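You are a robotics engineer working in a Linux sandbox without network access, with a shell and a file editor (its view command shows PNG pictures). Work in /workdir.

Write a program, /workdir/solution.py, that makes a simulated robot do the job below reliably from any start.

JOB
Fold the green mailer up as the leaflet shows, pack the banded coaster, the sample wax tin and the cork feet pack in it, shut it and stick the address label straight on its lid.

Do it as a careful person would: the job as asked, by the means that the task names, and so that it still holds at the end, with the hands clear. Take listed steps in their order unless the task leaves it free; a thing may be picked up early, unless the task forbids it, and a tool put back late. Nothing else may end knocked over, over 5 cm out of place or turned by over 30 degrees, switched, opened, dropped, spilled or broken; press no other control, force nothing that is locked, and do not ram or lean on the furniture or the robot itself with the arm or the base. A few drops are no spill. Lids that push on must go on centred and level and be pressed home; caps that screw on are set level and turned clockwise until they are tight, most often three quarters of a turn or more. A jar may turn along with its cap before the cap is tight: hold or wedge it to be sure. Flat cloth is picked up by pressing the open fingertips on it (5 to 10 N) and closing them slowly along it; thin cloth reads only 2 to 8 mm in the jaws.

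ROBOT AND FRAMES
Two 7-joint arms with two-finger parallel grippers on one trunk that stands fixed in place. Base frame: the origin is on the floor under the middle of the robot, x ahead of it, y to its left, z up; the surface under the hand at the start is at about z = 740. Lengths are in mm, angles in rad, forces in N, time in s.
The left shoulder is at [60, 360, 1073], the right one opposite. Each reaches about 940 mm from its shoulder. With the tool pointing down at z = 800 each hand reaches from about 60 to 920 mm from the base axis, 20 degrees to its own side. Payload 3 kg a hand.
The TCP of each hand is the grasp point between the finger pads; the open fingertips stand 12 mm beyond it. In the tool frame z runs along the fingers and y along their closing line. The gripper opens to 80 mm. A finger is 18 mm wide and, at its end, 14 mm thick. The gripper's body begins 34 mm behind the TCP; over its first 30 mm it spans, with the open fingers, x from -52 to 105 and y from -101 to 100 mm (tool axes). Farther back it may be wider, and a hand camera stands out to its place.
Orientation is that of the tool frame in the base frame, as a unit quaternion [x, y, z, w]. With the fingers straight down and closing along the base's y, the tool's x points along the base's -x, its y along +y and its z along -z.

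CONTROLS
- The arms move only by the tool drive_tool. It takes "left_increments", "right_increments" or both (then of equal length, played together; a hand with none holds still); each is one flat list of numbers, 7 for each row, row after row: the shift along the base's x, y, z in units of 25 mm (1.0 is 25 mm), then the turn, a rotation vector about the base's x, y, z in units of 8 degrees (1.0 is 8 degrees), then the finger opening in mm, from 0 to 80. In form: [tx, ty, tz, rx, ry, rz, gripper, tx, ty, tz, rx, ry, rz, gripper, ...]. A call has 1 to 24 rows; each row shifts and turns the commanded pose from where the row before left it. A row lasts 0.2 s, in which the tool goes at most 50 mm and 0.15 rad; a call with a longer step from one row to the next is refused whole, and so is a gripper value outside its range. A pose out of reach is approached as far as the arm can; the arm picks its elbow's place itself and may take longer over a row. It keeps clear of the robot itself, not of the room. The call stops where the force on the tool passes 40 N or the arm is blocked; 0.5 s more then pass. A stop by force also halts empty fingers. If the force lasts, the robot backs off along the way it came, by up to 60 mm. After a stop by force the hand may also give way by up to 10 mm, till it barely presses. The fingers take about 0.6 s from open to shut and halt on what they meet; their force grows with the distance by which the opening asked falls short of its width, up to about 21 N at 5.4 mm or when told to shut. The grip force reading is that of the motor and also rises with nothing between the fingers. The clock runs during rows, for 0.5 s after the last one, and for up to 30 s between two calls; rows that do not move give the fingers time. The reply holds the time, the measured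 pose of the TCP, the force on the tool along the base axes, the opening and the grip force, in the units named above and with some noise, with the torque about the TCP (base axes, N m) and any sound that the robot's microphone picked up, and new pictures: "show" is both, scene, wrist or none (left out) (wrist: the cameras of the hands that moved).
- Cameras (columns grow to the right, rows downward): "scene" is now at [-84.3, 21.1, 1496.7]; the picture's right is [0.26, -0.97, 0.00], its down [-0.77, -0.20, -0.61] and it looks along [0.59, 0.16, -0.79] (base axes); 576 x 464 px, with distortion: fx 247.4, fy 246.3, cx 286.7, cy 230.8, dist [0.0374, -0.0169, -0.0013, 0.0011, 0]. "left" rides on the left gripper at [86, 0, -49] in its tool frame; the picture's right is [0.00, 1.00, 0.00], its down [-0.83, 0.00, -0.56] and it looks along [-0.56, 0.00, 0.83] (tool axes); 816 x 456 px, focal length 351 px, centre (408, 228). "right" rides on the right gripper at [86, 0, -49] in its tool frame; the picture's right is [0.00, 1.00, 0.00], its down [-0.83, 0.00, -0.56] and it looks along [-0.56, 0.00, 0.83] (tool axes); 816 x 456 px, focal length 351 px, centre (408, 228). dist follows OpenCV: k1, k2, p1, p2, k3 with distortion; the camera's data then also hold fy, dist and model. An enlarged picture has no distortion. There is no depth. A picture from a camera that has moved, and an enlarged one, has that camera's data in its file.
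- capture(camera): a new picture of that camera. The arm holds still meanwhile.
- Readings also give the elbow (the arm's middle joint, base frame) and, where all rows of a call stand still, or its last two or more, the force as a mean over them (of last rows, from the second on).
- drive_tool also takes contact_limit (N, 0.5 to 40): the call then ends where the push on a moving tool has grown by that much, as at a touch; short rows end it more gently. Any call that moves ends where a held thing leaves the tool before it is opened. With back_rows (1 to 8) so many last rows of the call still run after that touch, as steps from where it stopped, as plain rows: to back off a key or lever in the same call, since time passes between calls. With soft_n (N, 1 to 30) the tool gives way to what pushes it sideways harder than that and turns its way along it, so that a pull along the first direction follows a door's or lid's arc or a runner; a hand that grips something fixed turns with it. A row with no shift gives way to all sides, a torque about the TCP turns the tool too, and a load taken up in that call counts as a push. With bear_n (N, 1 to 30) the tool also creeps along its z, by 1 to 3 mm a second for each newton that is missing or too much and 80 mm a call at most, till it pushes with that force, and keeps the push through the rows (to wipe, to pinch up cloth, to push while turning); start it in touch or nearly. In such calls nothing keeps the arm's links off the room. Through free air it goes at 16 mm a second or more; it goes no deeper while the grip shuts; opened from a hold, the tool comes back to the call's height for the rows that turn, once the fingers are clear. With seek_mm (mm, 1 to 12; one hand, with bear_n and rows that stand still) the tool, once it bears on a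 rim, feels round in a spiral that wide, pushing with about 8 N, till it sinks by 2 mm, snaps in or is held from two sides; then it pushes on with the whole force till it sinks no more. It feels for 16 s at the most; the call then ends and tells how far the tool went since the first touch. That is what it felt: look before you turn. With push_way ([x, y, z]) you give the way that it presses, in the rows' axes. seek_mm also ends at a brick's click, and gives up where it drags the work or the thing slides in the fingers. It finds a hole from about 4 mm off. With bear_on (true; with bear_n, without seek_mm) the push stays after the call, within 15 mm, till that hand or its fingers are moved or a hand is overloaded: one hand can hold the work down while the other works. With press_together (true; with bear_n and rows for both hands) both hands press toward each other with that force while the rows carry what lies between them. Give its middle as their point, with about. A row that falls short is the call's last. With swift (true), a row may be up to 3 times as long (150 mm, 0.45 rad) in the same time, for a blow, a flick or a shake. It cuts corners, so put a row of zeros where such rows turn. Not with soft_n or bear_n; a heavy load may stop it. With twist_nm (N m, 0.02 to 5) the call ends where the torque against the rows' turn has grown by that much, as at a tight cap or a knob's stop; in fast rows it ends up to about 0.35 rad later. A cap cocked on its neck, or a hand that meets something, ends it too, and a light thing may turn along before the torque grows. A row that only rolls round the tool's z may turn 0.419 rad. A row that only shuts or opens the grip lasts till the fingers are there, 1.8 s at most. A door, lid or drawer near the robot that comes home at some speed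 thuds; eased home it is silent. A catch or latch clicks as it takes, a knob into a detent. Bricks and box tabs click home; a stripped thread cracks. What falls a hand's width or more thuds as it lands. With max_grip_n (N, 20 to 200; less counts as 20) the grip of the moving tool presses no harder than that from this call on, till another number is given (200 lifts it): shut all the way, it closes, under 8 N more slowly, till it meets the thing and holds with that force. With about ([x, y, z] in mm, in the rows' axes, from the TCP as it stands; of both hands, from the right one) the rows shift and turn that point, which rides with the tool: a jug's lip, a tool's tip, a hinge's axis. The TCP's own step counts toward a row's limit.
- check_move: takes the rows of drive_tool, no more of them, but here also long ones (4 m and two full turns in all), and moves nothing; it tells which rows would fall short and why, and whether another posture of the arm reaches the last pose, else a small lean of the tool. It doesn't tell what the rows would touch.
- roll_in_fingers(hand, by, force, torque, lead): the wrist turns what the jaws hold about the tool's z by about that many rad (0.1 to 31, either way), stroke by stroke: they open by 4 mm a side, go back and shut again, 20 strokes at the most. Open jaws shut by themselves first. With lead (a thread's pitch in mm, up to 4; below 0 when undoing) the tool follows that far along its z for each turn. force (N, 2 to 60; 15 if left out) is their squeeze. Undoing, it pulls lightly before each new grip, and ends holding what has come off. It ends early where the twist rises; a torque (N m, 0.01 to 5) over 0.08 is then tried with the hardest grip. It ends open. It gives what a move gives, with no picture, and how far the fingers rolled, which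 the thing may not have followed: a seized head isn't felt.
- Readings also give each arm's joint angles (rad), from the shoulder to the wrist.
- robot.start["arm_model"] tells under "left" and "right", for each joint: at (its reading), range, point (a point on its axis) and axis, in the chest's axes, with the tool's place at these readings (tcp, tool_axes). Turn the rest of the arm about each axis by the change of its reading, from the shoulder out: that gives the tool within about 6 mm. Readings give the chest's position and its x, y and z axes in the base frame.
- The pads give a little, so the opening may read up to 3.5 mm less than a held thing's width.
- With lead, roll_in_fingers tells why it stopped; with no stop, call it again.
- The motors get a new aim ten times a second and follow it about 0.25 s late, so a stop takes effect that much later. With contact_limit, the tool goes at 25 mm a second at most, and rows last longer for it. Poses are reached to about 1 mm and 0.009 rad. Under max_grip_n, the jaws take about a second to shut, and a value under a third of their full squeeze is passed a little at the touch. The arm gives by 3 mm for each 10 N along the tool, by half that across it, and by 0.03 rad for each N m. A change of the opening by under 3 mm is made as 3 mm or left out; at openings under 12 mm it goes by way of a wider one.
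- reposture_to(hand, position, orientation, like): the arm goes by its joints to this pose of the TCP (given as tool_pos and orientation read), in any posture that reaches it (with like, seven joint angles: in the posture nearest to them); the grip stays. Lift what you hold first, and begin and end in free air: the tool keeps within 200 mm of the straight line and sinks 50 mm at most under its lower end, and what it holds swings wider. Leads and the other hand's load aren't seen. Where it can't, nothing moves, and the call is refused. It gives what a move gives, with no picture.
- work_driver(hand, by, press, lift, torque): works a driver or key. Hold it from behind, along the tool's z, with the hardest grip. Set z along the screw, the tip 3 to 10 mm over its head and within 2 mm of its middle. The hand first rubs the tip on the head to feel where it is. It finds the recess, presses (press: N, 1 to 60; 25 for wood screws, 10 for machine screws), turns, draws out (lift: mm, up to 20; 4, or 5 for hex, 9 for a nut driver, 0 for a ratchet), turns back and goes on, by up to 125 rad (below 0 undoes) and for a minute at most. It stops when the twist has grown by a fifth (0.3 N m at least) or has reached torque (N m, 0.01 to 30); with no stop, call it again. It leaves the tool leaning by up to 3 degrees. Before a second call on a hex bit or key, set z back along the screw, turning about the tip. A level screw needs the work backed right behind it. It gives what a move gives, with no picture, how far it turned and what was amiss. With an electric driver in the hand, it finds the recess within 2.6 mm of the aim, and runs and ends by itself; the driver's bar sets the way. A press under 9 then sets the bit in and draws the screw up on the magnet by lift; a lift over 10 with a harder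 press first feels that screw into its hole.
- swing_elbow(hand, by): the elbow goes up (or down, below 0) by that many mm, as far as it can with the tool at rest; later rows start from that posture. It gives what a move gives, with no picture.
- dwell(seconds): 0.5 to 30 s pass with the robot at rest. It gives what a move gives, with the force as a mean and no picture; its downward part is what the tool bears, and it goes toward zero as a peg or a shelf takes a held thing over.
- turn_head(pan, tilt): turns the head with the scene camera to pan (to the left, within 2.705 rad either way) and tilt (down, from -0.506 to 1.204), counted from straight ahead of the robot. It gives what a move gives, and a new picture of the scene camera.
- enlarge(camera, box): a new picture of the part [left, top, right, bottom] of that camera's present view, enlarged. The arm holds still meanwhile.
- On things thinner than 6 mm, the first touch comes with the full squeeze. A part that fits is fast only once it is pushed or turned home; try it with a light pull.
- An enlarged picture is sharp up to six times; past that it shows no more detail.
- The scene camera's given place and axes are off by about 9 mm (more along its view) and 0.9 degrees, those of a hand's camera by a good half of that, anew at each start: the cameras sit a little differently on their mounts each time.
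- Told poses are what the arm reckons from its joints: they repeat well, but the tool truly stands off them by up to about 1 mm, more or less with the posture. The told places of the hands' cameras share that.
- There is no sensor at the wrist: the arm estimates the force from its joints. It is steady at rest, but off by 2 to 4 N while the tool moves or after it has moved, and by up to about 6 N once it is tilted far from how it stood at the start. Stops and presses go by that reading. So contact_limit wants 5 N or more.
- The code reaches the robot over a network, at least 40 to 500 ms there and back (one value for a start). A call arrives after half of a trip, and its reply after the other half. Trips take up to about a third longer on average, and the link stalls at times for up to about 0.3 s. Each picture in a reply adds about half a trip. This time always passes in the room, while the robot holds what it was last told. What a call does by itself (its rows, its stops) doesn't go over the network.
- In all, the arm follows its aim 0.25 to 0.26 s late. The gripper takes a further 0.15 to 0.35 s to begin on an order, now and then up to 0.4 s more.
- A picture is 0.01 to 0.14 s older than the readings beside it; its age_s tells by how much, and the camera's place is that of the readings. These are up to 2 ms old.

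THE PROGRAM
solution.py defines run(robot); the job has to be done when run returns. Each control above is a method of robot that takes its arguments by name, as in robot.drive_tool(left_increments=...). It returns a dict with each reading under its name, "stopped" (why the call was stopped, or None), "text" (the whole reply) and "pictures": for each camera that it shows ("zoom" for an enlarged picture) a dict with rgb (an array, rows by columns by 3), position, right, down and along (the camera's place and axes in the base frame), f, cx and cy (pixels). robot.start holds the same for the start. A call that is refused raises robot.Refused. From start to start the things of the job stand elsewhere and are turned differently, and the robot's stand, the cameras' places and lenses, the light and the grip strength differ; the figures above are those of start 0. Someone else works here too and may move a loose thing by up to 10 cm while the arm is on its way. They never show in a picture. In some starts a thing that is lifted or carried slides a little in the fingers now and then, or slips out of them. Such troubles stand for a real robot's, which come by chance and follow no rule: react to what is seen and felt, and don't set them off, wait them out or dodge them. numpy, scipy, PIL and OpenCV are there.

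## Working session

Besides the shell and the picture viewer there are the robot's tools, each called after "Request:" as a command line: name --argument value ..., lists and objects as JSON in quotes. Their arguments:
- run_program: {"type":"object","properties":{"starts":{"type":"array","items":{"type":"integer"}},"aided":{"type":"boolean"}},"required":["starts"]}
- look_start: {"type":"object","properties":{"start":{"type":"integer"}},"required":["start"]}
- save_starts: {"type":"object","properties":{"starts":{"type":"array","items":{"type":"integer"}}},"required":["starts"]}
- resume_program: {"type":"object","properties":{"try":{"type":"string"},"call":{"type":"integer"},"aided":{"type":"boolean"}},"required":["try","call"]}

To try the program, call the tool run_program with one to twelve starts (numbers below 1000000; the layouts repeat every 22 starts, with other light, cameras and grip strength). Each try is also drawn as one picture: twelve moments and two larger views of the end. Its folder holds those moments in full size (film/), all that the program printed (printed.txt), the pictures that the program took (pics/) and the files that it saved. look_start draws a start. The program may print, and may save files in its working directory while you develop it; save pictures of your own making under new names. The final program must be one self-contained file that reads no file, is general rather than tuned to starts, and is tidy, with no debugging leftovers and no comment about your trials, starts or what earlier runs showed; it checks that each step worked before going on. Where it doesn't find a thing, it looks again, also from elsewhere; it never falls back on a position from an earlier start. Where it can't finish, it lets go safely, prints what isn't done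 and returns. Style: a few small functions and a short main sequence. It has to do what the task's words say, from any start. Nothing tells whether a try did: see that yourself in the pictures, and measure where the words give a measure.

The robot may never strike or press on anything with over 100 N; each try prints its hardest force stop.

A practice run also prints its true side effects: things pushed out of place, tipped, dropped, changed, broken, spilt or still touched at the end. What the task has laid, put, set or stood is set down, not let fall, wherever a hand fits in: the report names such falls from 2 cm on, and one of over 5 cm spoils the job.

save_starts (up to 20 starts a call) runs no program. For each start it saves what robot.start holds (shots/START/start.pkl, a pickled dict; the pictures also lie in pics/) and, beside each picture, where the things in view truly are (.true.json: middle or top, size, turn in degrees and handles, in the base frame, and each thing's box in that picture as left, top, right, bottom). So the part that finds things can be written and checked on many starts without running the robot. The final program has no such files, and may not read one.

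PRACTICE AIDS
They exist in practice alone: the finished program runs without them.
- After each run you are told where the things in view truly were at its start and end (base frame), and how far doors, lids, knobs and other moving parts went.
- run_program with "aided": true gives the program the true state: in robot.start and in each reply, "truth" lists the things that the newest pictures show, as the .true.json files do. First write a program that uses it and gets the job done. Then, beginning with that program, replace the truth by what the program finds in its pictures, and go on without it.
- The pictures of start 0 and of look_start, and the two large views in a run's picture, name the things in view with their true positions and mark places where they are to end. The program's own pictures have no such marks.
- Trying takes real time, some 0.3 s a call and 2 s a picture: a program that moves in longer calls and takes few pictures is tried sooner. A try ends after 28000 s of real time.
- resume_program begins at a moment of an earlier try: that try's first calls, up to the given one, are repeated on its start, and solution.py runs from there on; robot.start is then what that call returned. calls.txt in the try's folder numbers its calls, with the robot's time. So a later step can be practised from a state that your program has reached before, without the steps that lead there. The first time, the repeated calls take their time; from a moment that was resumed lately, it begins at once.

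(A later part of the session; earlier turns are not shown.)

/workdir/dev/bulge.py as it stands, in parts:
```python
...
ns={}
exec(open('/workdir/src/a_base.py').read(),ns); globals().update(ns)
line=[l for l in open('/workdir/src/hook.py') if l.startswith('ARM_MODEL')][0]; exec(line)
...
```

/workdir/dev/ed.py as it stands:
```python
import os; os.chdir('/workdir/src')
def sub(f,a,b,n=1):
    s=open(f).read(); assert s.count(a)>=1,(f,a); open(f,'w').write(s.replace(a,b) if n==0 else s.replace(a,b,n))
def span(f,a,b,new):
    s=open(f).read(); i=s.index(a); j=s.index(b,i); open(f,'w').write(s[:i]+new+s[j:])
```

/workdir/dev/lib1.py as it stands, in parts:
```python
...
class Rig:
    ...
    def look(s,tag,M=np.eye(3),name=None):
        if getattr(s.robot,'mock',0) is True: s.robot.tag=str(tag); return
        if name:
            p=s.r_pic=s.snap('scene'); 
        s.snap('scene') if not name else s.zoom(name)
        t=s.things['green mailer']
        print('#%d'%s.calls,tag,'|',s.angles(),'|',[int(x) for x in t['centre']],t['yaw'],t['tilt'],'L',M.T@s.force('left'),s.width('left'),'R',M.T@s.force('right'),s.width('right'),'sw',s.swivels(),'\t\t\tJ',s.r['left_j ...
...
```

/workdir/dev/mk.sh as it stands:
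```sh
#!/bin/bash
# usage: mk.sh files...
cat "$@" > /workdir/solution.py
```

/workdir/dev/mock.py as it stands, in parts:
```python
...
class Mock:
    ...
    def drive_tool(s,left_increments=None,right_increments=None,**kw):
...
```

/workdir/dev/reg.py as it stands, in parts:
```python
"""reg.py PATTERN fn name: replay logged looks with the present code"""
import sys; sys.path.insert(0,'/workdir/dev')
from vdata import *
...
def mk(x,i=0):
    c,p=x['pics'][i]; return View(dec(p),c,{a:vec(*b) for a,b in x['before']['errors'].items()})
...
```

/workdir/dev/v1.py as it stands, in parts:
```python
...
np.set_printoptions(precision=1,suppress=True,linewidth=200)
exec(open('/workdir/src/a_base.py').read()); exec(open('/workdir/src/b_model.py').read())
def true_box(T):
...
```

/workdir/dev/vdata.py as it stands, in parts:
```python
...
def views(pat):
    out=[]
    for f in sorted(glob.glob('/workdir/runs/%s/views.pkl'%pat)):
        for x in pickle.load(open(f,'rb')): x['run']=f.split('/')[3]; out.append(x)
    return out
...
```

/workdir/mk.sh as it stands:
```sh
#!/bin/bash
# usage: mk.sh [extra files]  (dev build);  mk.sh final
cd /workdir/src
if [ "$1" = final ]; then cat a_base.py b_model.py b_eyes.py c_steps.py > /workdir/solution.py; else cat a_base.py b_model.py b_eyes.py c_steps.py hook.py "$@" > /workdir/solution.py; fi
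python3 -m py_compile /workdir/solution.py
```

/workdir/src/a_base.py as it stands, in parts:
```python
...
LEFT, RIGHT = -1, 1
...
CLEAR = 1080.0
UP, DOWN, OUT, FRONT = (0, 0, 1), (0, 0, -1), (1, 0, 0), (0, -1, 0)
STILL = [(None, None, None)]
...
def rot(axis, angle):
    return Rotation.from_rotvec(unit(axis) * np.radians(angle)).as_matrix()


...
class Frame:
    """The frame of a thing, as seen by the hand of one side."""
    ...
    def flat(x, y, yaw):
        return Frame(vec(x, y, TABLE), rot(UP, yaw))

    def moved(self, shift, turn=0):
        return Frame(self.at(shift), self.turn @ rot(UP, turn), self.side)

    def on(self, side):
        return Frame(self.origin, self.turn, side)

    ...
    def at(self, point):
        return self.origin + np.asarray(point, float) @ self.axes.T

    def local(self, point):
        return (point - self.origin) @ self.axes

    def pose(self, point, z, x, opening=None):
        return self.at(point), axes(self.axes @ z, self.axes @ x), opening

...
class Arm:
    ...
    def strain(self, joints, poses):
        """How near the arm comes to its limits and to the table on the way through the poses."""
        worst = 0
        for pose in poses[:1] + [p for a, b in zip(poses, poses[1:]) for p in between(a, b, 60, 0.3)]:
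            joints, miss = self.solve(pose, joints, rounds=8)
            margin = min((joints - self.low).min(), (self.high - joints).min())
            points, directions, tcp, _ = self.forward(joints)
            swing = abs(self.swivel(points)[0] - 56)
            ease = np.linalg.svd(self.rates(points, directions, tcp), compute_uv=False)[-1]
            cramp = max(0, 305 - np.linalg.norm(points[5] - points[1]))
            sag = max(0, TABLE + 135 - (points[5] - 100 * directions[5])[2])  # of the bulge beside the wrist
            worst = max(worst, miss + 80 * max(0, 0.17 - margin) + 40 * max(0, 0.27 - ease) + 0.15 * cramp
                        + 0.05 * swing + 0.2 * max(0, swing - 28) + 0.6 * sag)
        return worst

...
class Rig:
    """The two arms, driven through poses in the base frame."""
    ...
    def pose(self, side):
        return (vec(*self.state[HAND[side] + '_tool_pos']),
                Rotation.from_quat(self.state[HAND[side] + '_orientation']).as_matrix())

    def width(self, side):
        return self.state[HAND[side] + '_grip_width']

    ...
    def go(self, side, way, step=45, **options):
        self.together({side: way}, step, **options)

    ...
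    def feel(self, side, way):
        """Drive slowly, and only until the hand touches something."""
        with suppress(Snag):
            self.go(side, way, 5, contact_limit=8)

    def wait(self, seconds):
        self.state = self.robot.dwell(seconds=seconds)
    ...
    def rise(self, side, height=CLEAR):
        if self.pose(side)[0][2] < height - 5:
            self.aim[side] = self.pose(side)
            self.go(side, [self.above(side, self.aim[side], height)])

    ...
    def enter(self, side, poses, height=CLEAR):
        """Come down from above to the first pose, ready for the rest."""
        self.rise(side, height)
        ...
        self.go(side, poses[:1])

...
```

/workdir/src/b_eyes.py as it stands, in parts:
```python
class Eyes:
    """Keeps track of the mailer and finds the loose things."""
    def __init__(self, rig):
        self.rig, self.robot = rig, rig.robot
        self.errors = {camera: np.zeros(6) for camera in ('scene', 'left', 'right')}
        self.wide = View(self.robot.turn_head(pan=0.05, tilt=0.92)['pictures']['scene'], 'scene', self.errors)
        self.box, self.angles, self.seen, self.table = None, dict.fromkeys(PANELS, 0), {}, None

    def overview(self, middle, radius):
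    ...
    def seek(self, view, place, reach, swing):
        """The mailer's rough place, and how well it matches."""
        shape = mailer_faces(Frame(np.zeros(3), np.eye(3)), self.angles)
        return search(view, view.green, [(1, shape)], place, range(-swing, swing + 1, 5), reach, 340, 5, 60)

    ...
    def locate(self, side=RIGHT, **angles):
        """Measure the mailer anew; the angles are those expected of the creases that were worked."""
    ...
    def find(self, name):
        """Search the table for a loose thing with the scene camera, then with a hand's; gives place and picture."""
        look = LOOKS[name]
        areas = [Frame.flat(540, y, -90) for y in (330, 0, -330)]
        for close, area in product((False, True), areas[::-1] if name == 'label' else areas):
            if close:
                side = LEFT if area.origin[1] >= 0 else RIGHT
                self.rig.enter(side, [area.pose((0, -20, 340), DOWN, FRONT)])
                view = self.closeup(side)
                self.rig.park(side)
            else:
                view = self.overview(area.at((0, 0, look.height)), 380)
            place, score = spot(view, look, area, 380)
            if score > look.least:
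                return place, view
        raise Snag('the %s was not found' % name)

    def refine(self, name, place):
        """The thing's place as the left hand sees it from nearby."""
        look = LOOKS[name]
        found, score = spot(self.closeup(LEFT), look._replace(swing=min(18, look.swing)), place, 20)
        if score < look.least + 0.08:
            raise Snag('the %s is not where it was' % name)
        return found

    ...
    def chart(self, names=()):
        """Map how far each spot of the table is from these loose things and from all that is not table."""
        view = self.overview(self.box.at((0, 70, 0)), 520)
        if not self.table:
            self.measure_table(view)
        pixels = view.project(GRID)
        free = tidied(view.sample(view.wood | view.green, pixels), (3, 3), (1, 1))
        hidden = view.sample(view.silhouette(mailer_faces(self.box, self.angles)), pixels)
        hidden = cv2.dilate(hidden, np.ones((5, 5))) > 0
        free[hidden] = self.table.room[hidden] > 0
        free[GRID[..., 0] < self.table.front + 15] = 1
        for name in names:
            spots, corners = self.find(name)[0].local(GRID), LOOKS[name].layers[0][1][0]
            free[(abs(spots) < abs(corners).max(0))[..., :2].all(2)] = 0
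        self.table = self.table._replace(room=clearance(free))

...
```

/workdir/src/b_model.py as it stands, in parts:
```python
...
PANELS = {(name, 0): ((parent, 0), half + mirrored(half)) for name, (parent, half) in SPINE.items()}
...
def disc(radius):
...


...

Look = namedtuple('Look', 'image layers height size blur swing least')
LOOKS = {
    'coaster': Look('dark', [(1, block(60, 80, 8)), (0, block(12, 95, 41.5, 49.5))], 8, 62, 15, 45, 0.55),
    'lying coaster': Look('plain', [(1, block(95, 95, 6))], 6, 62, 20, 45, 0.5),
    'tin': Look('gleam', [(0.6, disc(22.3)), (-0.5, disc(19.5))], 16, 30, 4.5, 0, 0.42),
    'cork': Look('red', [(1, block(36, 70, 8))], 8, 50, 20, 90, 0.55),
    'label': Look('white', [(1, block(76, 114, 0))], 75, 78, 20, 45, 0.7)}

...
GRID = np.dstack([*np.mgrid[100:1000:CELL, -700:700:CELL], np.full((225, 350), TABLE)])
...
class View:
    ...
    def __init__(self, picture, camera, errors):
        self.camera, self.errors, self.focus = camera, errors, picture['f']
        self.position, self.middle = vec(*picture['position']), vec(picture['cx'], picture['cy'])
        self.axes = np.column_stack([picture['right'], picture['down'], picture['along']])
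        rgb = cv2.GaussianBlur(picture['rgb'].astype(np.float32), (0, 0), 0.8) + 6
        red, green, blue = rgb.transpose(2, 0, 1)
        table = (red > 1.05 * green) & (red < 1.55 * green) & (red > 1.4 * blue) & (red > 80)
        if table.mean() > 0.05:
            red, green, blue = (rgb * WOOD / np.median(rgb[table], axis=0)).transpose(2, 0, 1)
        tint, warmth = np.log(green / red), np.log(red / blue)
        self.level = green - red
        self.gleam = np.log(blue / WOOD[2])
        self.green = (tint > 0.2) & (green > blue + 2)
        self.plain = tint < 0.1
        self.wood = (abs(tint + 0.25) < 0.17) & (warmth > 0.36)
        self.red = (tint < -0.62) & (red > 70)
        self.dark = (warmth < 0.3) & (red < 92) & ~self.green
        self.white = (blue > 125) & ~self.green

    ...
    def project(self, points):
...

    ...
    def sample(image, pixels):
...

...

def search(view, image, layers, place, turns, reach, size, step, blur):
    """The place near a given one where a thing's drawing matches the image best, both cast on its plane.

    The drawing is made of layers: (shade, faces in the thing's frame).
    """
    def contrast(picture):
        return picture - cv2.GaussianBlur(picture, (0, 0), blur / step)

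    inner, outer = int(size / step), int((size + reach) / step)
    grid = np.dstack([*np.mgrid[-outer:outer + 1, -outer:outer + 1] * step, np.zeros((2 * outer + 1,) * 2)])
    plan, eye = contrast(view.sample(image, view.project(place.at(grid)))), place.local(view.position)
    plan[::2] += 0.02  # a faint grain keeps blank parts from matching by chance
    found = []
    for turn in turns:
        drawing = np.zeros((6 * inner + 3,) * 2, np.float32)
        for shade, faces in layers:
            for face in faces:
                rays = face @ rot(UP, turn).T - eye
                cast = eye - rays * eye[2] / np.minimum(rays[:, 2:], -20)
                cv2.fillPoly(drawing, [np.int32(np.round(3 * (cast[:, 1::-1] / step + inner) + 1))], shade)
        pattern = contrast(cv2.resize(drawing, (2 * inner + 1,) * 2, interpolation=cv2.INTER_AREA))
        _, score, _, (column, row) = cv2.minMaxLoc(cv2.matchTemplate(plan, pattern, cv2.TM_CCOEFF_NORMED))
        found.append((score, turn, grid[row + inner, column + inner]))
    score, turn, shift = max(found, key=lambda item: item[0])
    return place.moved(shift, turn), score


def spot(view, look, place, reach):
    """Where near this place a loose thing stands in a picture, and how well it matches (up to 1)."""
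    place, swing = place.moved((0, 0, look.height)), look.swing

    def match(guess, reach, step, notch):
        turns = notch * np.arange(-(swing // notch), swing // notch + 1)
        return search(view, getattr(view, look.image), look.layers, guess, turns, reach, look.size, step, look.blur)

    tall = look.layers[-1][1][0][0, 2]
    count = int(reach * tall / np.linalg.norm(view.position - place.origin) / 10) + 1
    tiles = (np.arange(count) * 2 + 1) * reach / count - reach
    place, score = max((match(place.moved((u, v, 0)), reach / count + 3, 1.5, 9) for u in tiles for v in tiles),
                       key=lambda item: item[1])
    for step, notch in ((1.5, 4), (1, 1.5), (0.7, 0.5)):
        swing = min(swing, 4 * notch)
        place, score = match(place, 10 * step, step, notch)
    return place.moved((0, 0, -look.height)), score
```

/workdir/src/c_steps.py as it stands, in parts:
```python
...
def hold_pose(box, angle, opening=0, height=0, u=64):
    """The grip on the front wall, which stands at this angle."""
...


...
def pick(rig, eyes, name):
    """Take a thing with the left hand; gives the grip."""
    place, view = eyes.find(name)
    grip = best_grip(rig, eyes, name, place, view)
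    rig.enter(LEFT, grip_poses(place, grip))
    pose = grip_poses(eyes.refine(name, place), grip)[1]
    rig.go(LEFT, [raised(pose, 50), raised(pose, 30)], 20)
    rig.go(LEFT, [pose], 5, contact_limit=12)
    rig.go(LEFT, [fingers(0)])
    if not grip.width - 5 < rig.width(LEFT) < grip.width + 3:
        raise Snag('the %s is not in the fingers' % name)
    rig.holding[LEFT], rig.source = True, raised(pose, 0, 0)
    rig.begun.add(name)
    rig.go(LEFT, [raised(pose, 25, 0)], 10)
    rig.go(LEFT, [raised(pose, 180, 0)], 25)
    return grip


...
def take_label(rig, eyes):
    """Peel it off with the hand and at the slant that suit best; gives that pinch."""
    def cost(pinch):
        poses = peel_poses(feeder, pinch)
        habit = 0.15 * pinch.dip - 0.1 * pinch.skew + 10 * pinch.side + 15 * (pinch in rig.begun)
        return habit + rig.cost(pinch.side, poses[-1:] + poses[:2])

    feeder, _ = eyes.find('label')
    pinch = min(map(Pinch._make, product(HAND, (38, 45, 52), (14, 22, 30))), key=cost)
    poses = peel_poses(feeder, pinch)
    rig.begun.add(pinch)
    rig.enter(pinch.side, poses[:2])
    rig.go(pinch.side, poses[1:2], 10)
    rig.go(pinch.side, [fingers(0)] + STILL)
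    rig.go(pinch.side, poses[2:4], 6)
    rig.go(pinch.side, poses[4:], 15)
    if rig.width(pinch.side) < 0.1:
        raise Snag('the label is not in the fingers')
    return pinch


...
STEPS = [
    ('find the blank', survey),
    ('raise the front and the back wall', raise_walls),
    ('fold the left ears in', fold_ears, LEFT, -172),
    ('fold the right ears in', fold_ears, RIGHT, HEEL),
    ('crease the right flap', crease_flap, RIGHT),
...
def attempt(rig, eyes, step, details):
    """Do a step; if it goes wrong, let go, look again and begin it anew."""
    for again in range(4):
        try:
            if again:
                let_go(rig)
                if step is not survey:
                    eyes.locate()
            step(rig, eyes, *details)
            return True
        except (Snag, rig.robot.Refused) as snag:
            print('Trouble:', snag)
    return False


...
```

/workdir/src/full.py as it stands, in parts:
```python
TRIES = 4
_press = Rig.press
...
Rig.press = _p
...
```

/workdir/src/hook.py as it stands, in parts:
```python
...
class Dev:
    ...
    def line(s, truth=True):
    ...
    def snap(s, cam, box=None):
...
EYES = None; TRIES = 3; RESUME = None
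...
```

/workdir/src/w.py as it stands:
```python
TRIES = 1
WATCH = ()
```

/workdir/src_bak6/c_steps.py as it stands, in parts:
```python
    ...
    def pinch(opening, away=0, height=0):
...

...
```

```bash
cd /workdir; python3 - <<'E'
import sys; sys.path.insert(0,'/workdir/dev')
from ed import *
f='/workdir/src/a_base.py'
sub(f,"""        \"\"\"How near the arm comes to its limits and to the table on the way through the poses.\"\"\"""","""        \"\"\"How near the arm comes to its limits, the table and the other shoulder on its way through the poses.\"\"\"""")
sub(f,"""            worst = max(worst, miss + 80 * max(0, 0.17 - margin) + 40 * max(0, 0.27 - ease) + 0.15 * cramp
                        + 0.05 * swing + 0.2 * max(0, swing - 28) + 0.6 * sag)
""","""            jam = max(0, 230 - np.linalg.norm(points[5:] - points[1] * (1, -1, 1), axis=1).min())
            worst = max(worst, miss + 80 * max(0, 0.17 - margin) + 40 * max(0, 0.27 - ease) + 0.15 * cramp
                        + 0.05 * swing + 0.2 * max(0, swing - 28) + 0.6 * (sag + jam))
""")
f='/workdir/src/b_model.py'
sub(f,"Look = namedtuple('Look', 'image layers height size blur swing least')",
"""# What a thing looks like: the image that shows it, layers of (shade, faces) round a plane at a height, the half size
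# and the blur of its drawing, how far it may be turned, the least match, and the least x at which it may stand.
Look = namedtuple('Look', 'image layers height size blur swing least front', defaults=(0, 0, 0))""")
sub(f,"self.dark = (warmth < 0.3) & (red < 92) & ~self.green","self.dark = (warmth + red / 300 < 0.68) & (red < 105) & ~self.green")
s=open(f).read(); a=s.index('def search('); b=s.index('def spot(')
s=s[:a]+'''def search(view, look, place, turns, reach, step):
    """The place near a given one where a thing's drawing matches the picture best, both cast on its plane."""
    def contrast(picture):
        return picture - cv2.GaussianBlur(picture, (0, 0), look.blur / step)

    inner, outer = int(look.size / step), int((look.size + reach) / step)
    grid = np.dstack([*np.mgrid[-outer:outer + 1, -outer:outer + 1] * step, np.zeros((2 * outer + 1,) * 2)])
    plan = contrast(view.sample(getattr(view, look.image), view.project(place.at(grid))))
    plan[::2] += 0.02  # a faint grain keeps blank parts from matching by chance
    shifts, eye, found = grid[inner:-inner, inner:-inner], place.local(view.position), []
    allowed = place.at(shifts)[..., 0] > look.front
    for turn in turns:
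        drawing = np.zeros((6 * inner + 3,) * 2, np.float32)
        for shade, faces in look.layers:
            for face in faces:
                rays = face @ rot(UP, turn).T - eye
                cast = eye - rays * eye[2] / np.minimum(rays[:, 2:], -20)
                cv2.fillPoly(drawing, [np.int32(np.round(3 * (cast[:, 1::-1] / step + inner) + 1))], shade)
        pattern = contrast(cv2.resize(drawing, (2 * inner + 1,) * 2, interpolation=cv2.INTER_AREA))
        _, score, _, (column, row) = cv2.minMaxLoc(cv2.matchTemplate(plan, pattern, cv2.TM_CCOEFF_NORMED) * allowed)
        found.append((score, turn, shifts[row, column]))
    score, turn, shift = max(found, key=lambda item: item[0])
    return place.moved(shift, turn), score


'''+s[b:]
open(f,'w').write(s)
sub(f,"return search(view, getattr(view, look.image), look.layers, guess, turns, reach, look.size, step, look.blur)","return search(view, look, guess, turns, reach, step)")
f='/workdir/src/b_eyes.py'
sub(f,"return search(view, view.green, [(1, shape)], place, range(-swing, swing + 1, 5), reach, 340, 5, 60)","return search(view, Look('green', [(1, shape)], 0, 340, 60), place, range(-swing, swing + 1, 5), reach, 5)")
sub(f,"""        look = LOOKS[name]
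        areas = [Frame.flat(540, y, -90) for y in (330, 0, -330)]
        for close, area in product((False, True), areas[::-1] if name == 'label' else areas):
""","""        look, doubt = LOOKS[name]._replace(front=self.table.front + 10), self.misled.count(name) > 1
        areas = [Frame.flat(540, y, -90) for y in (330, 0, -330)]
        for close, area in product((doubt, not doubt), areas[::-1] if name == 'label' else areas):
""")
sub(f,"""        \"\"\"Search the table for a loose thing with the scene camera, then with a hand's; gives place and picture.\"\"\"""",
"""        \"\"\"Search the table for a loose thing; gives its place and the picture.

        The scene camera looks first and then a hand's, unless the scene camera has misled twice.
        \"\"\"""")
sub(f,"""        if score < look.least + 0.08:
""","""        if score < look.least + 0.08:
            self.misled.append(name)
""")
sub(f,"""        self.box, self.angles, self.seen, self.table = None, dict.fromkeys(PANELS, 0), {}, None
""","""        self.box, self.angles, self.seen = None, dict.fromkeys(PANELS, 0), {}
        self.table, self.misled = None, []
""")
f='/workdir/src/c_steps.py'
sub(f,"grip.width - 5 < rig.width(LEFT)","0.86 * grip.width - 3 < rig.width(LEFT)")
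sub(f,"""    rig.begun.add(pinch)
""","""    rig.begun.add(pinch)
    rig.rise(-pinch.side, CLEAR + 170)
""")
sub(f,"for again in range(4):","for again in range(5):")
sub('/workdir/src/full.py','TRIES = 4','TRIES = 9')
E
cat > dev/w5.py <<'E'
"""true score and the best false score for each logged find"""
from reg import *
import sys,time
V=[x for p in sys.argv[1].split(',') for x in views(p) if x['fn']=='find']
seen=set(); res={}
for x in V:
    k=x['run'].split('start')[1]; n=x['args'][0]
    if (k,n) in seen: continue
    seen.add((k,n)); look=LOOKS[n]._replace(front=(x['before'].get('table') or [0])[0]+10)
    v=mk(x); area=Frame.flat(540,-330 if n=='label' else 330,-90); t=time.time()
    f,s=spot(v,look,area,380); t=time.time()-t
    im=getattr(v,look.image).astype(np.float32); m=np.zeros(im.shape,np.uint8)
    cv2.fillPoly(m,[np.int32(v.project(f.at(disc(look.size)[0]+(0,0,look.height))))],1); im[m>0]=0; setattr(v,look.image,im)
    g,s2=spot(v,look,area,380); res.setdefault(n,[]).append('%s:%.2f/%.2f%s'%(k,s,s2,'(%d,%d)'%tuple(g.origin[:2]) if s2>look.least-0.07 else ''))
for n,r in res.items(): print(n,LOOKS[n].least,' '.join(r))
E
cd dev; time python3 w5.py '148*,145*'
```

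```text
coaster 0.55 12:0.80/0.44 13:0.77/0.35 14:0.78/0.47 15:0.70/0.41 16:0.69/0.44 17:0.76/0.35 18:0.89/0.41 182:0.82/0.41 184:0.75/0.48 19:0.85/0.42 20:0.78/0.40 21:0.85/0.43 176:0.86/0.28 177:0.80/0.42 178:0.61/0.46 179:0.76/0.47 180:0.87/0.42 181:0.81/0.47
tin 0.42 12:0.59/0.26 13:0.59/0.25 14:0.54/0.25 15:0.72/0.29 16:0.62/0.27 17:0.59/0.29 18:0.57/0.27 182:0.76/0.28 184:0.58/0.28 19:0.55/0.28 20:0.55/0.27 21:0.66/0.28 176:0.62/0.28 177:0.75/0.26 178:0.56/0.28 179:0.68/0.28 180:0.63/0.27 181:0.65/0.29
cork 0.55 12:0.76/0.01 13:0.76/0.01 14:0.64/0.18 15:0.73/0.01 16:0.75/0.26 17:0.65/0.05 18:0.76/0.01 182:0.76/0.01 184:0.75/0.01 19:0.78/0.01 20:0.73/0.01 21:0.78/0.01 176:0.73/0.01 177:0.76/0.01 178:0.73/0.01 179:0.73/0.49(557,733) 180:0.76/0.01 181:0.77/0.36
label 0.7 12:0.88/0.55 13:0.94/0.61 14:0.86/0.43 16:0.95/0.61 17:0.92/0.56 18:0.90/0.62 19:0.90/0.70(870,34) 20:0.90/0.56 21:0.89/0.61 176:0.93/0.61 177:0.90/0.61 178:0.91/0.69(870,36) 179:0.86/0.58 180:0.88/0.61 181:0.91/0.70(870,37)
real	0m24.531s
user	0m24.465s
sys	0m0.328s
```

```bash
cd /workdir; python3 - <<'E'
import sys; sys.path.insert(0,'/workdir/dev')
from ed import *
sub('/workdir/src/b_model.py',"75, 78, 20, 45, 0.7)","75, 78, 20, 45, 0.76)")
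sub('/workdir/src/b_eyes.py',"""            spots, corners = self.find(name)[0].local(GRID), LOOKS[name].layers[0][1][0]
            free[(abs(spots) < abs(corners).max(0))[..., :2].all(2)] = 0
""","""            with suppress(Snag):
                spots, corners = self.find(name)[0].local(GRID), LOOKS[name].layers[0][1][0]
                free[(abs(spots) < abs(corners).max(0))[..., :2].all(2)] = 0
""")
E
cat > src/t.py <<'E'
TRIES = 3
def main(robot):
    global EYES
    rig = Rig(robot); EYES = e = Eyes(rig)
    for _, step, *details in STEPS[:2]:
        if not attempt(rig, e, step, details): return
    side = RIGHT; rnd = np.random.default_rng(int(e.box.origin[0] * 100))
    rig.enter(side, [hold_pose(e.box.on(side), 78, 50, h) for h in (70, 0)]); box = e.locate().on(side)
    for k in range(66):
        style = 'ABC'[k % 3]; b = box.moved((rnd.uniform(-6, 3), rnd.uniform(-4, 4), rnd.uniform(-0.7, 0.7)), rnd.uniform(-1, 1))
        try:
            rig.go(side, [hold_pose(b, 78, 50)] + STILL, 20)
            t0 = rig.state['time']; rows = {'A': [0], 'B': [30, 18, 12, 0], 'C': [0]}[style]
            r = robot.drive_tool(right_increments=[x for o in rows for x in (0, 0, 0, 0, 0, 0, o)], max_grip_n=20 if style == 'C' else 200)
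            jolt = bool(r['stopped']); w = r['right_grip_width']; f = r['right_contact_force']
            rig.state = robot.drive_tool(right_increments=[x for o in (12, 26, 50) for x in (0, 0, 0, 0, 0, 0, o)], max_grip_n=200); rig.opening[side] = 50
            rig.aim[side] = rig.pose(side) if jolt else rig.aim[side]; text = ''
            if jolt or w < 2.35 or k % 11 == 10:
                DEV.fresh = DEV.n; DEV.snap('scene'); text = DEV.line(); fw = DEV.things.get('front wall', {}).get('now', 0)
                if jolt: Image.fromarray(DEV.snap('right')['rgb']).save('z%02d.png' % k)
                if fw > 74: text += ' STUCK'
            print('TRIAL', k, style, 'JOLT' if jolt else 'ok', w, np.round(f), '%.1f' % (r['time'] - t0), text)
            if 'STUCK' in text or not 1 < w < 9 and not jolt: break
        except Snag as x: print('TRIAL', k, x); break
E
./mk.sh w.py t.py
```

```text
(no output)
```

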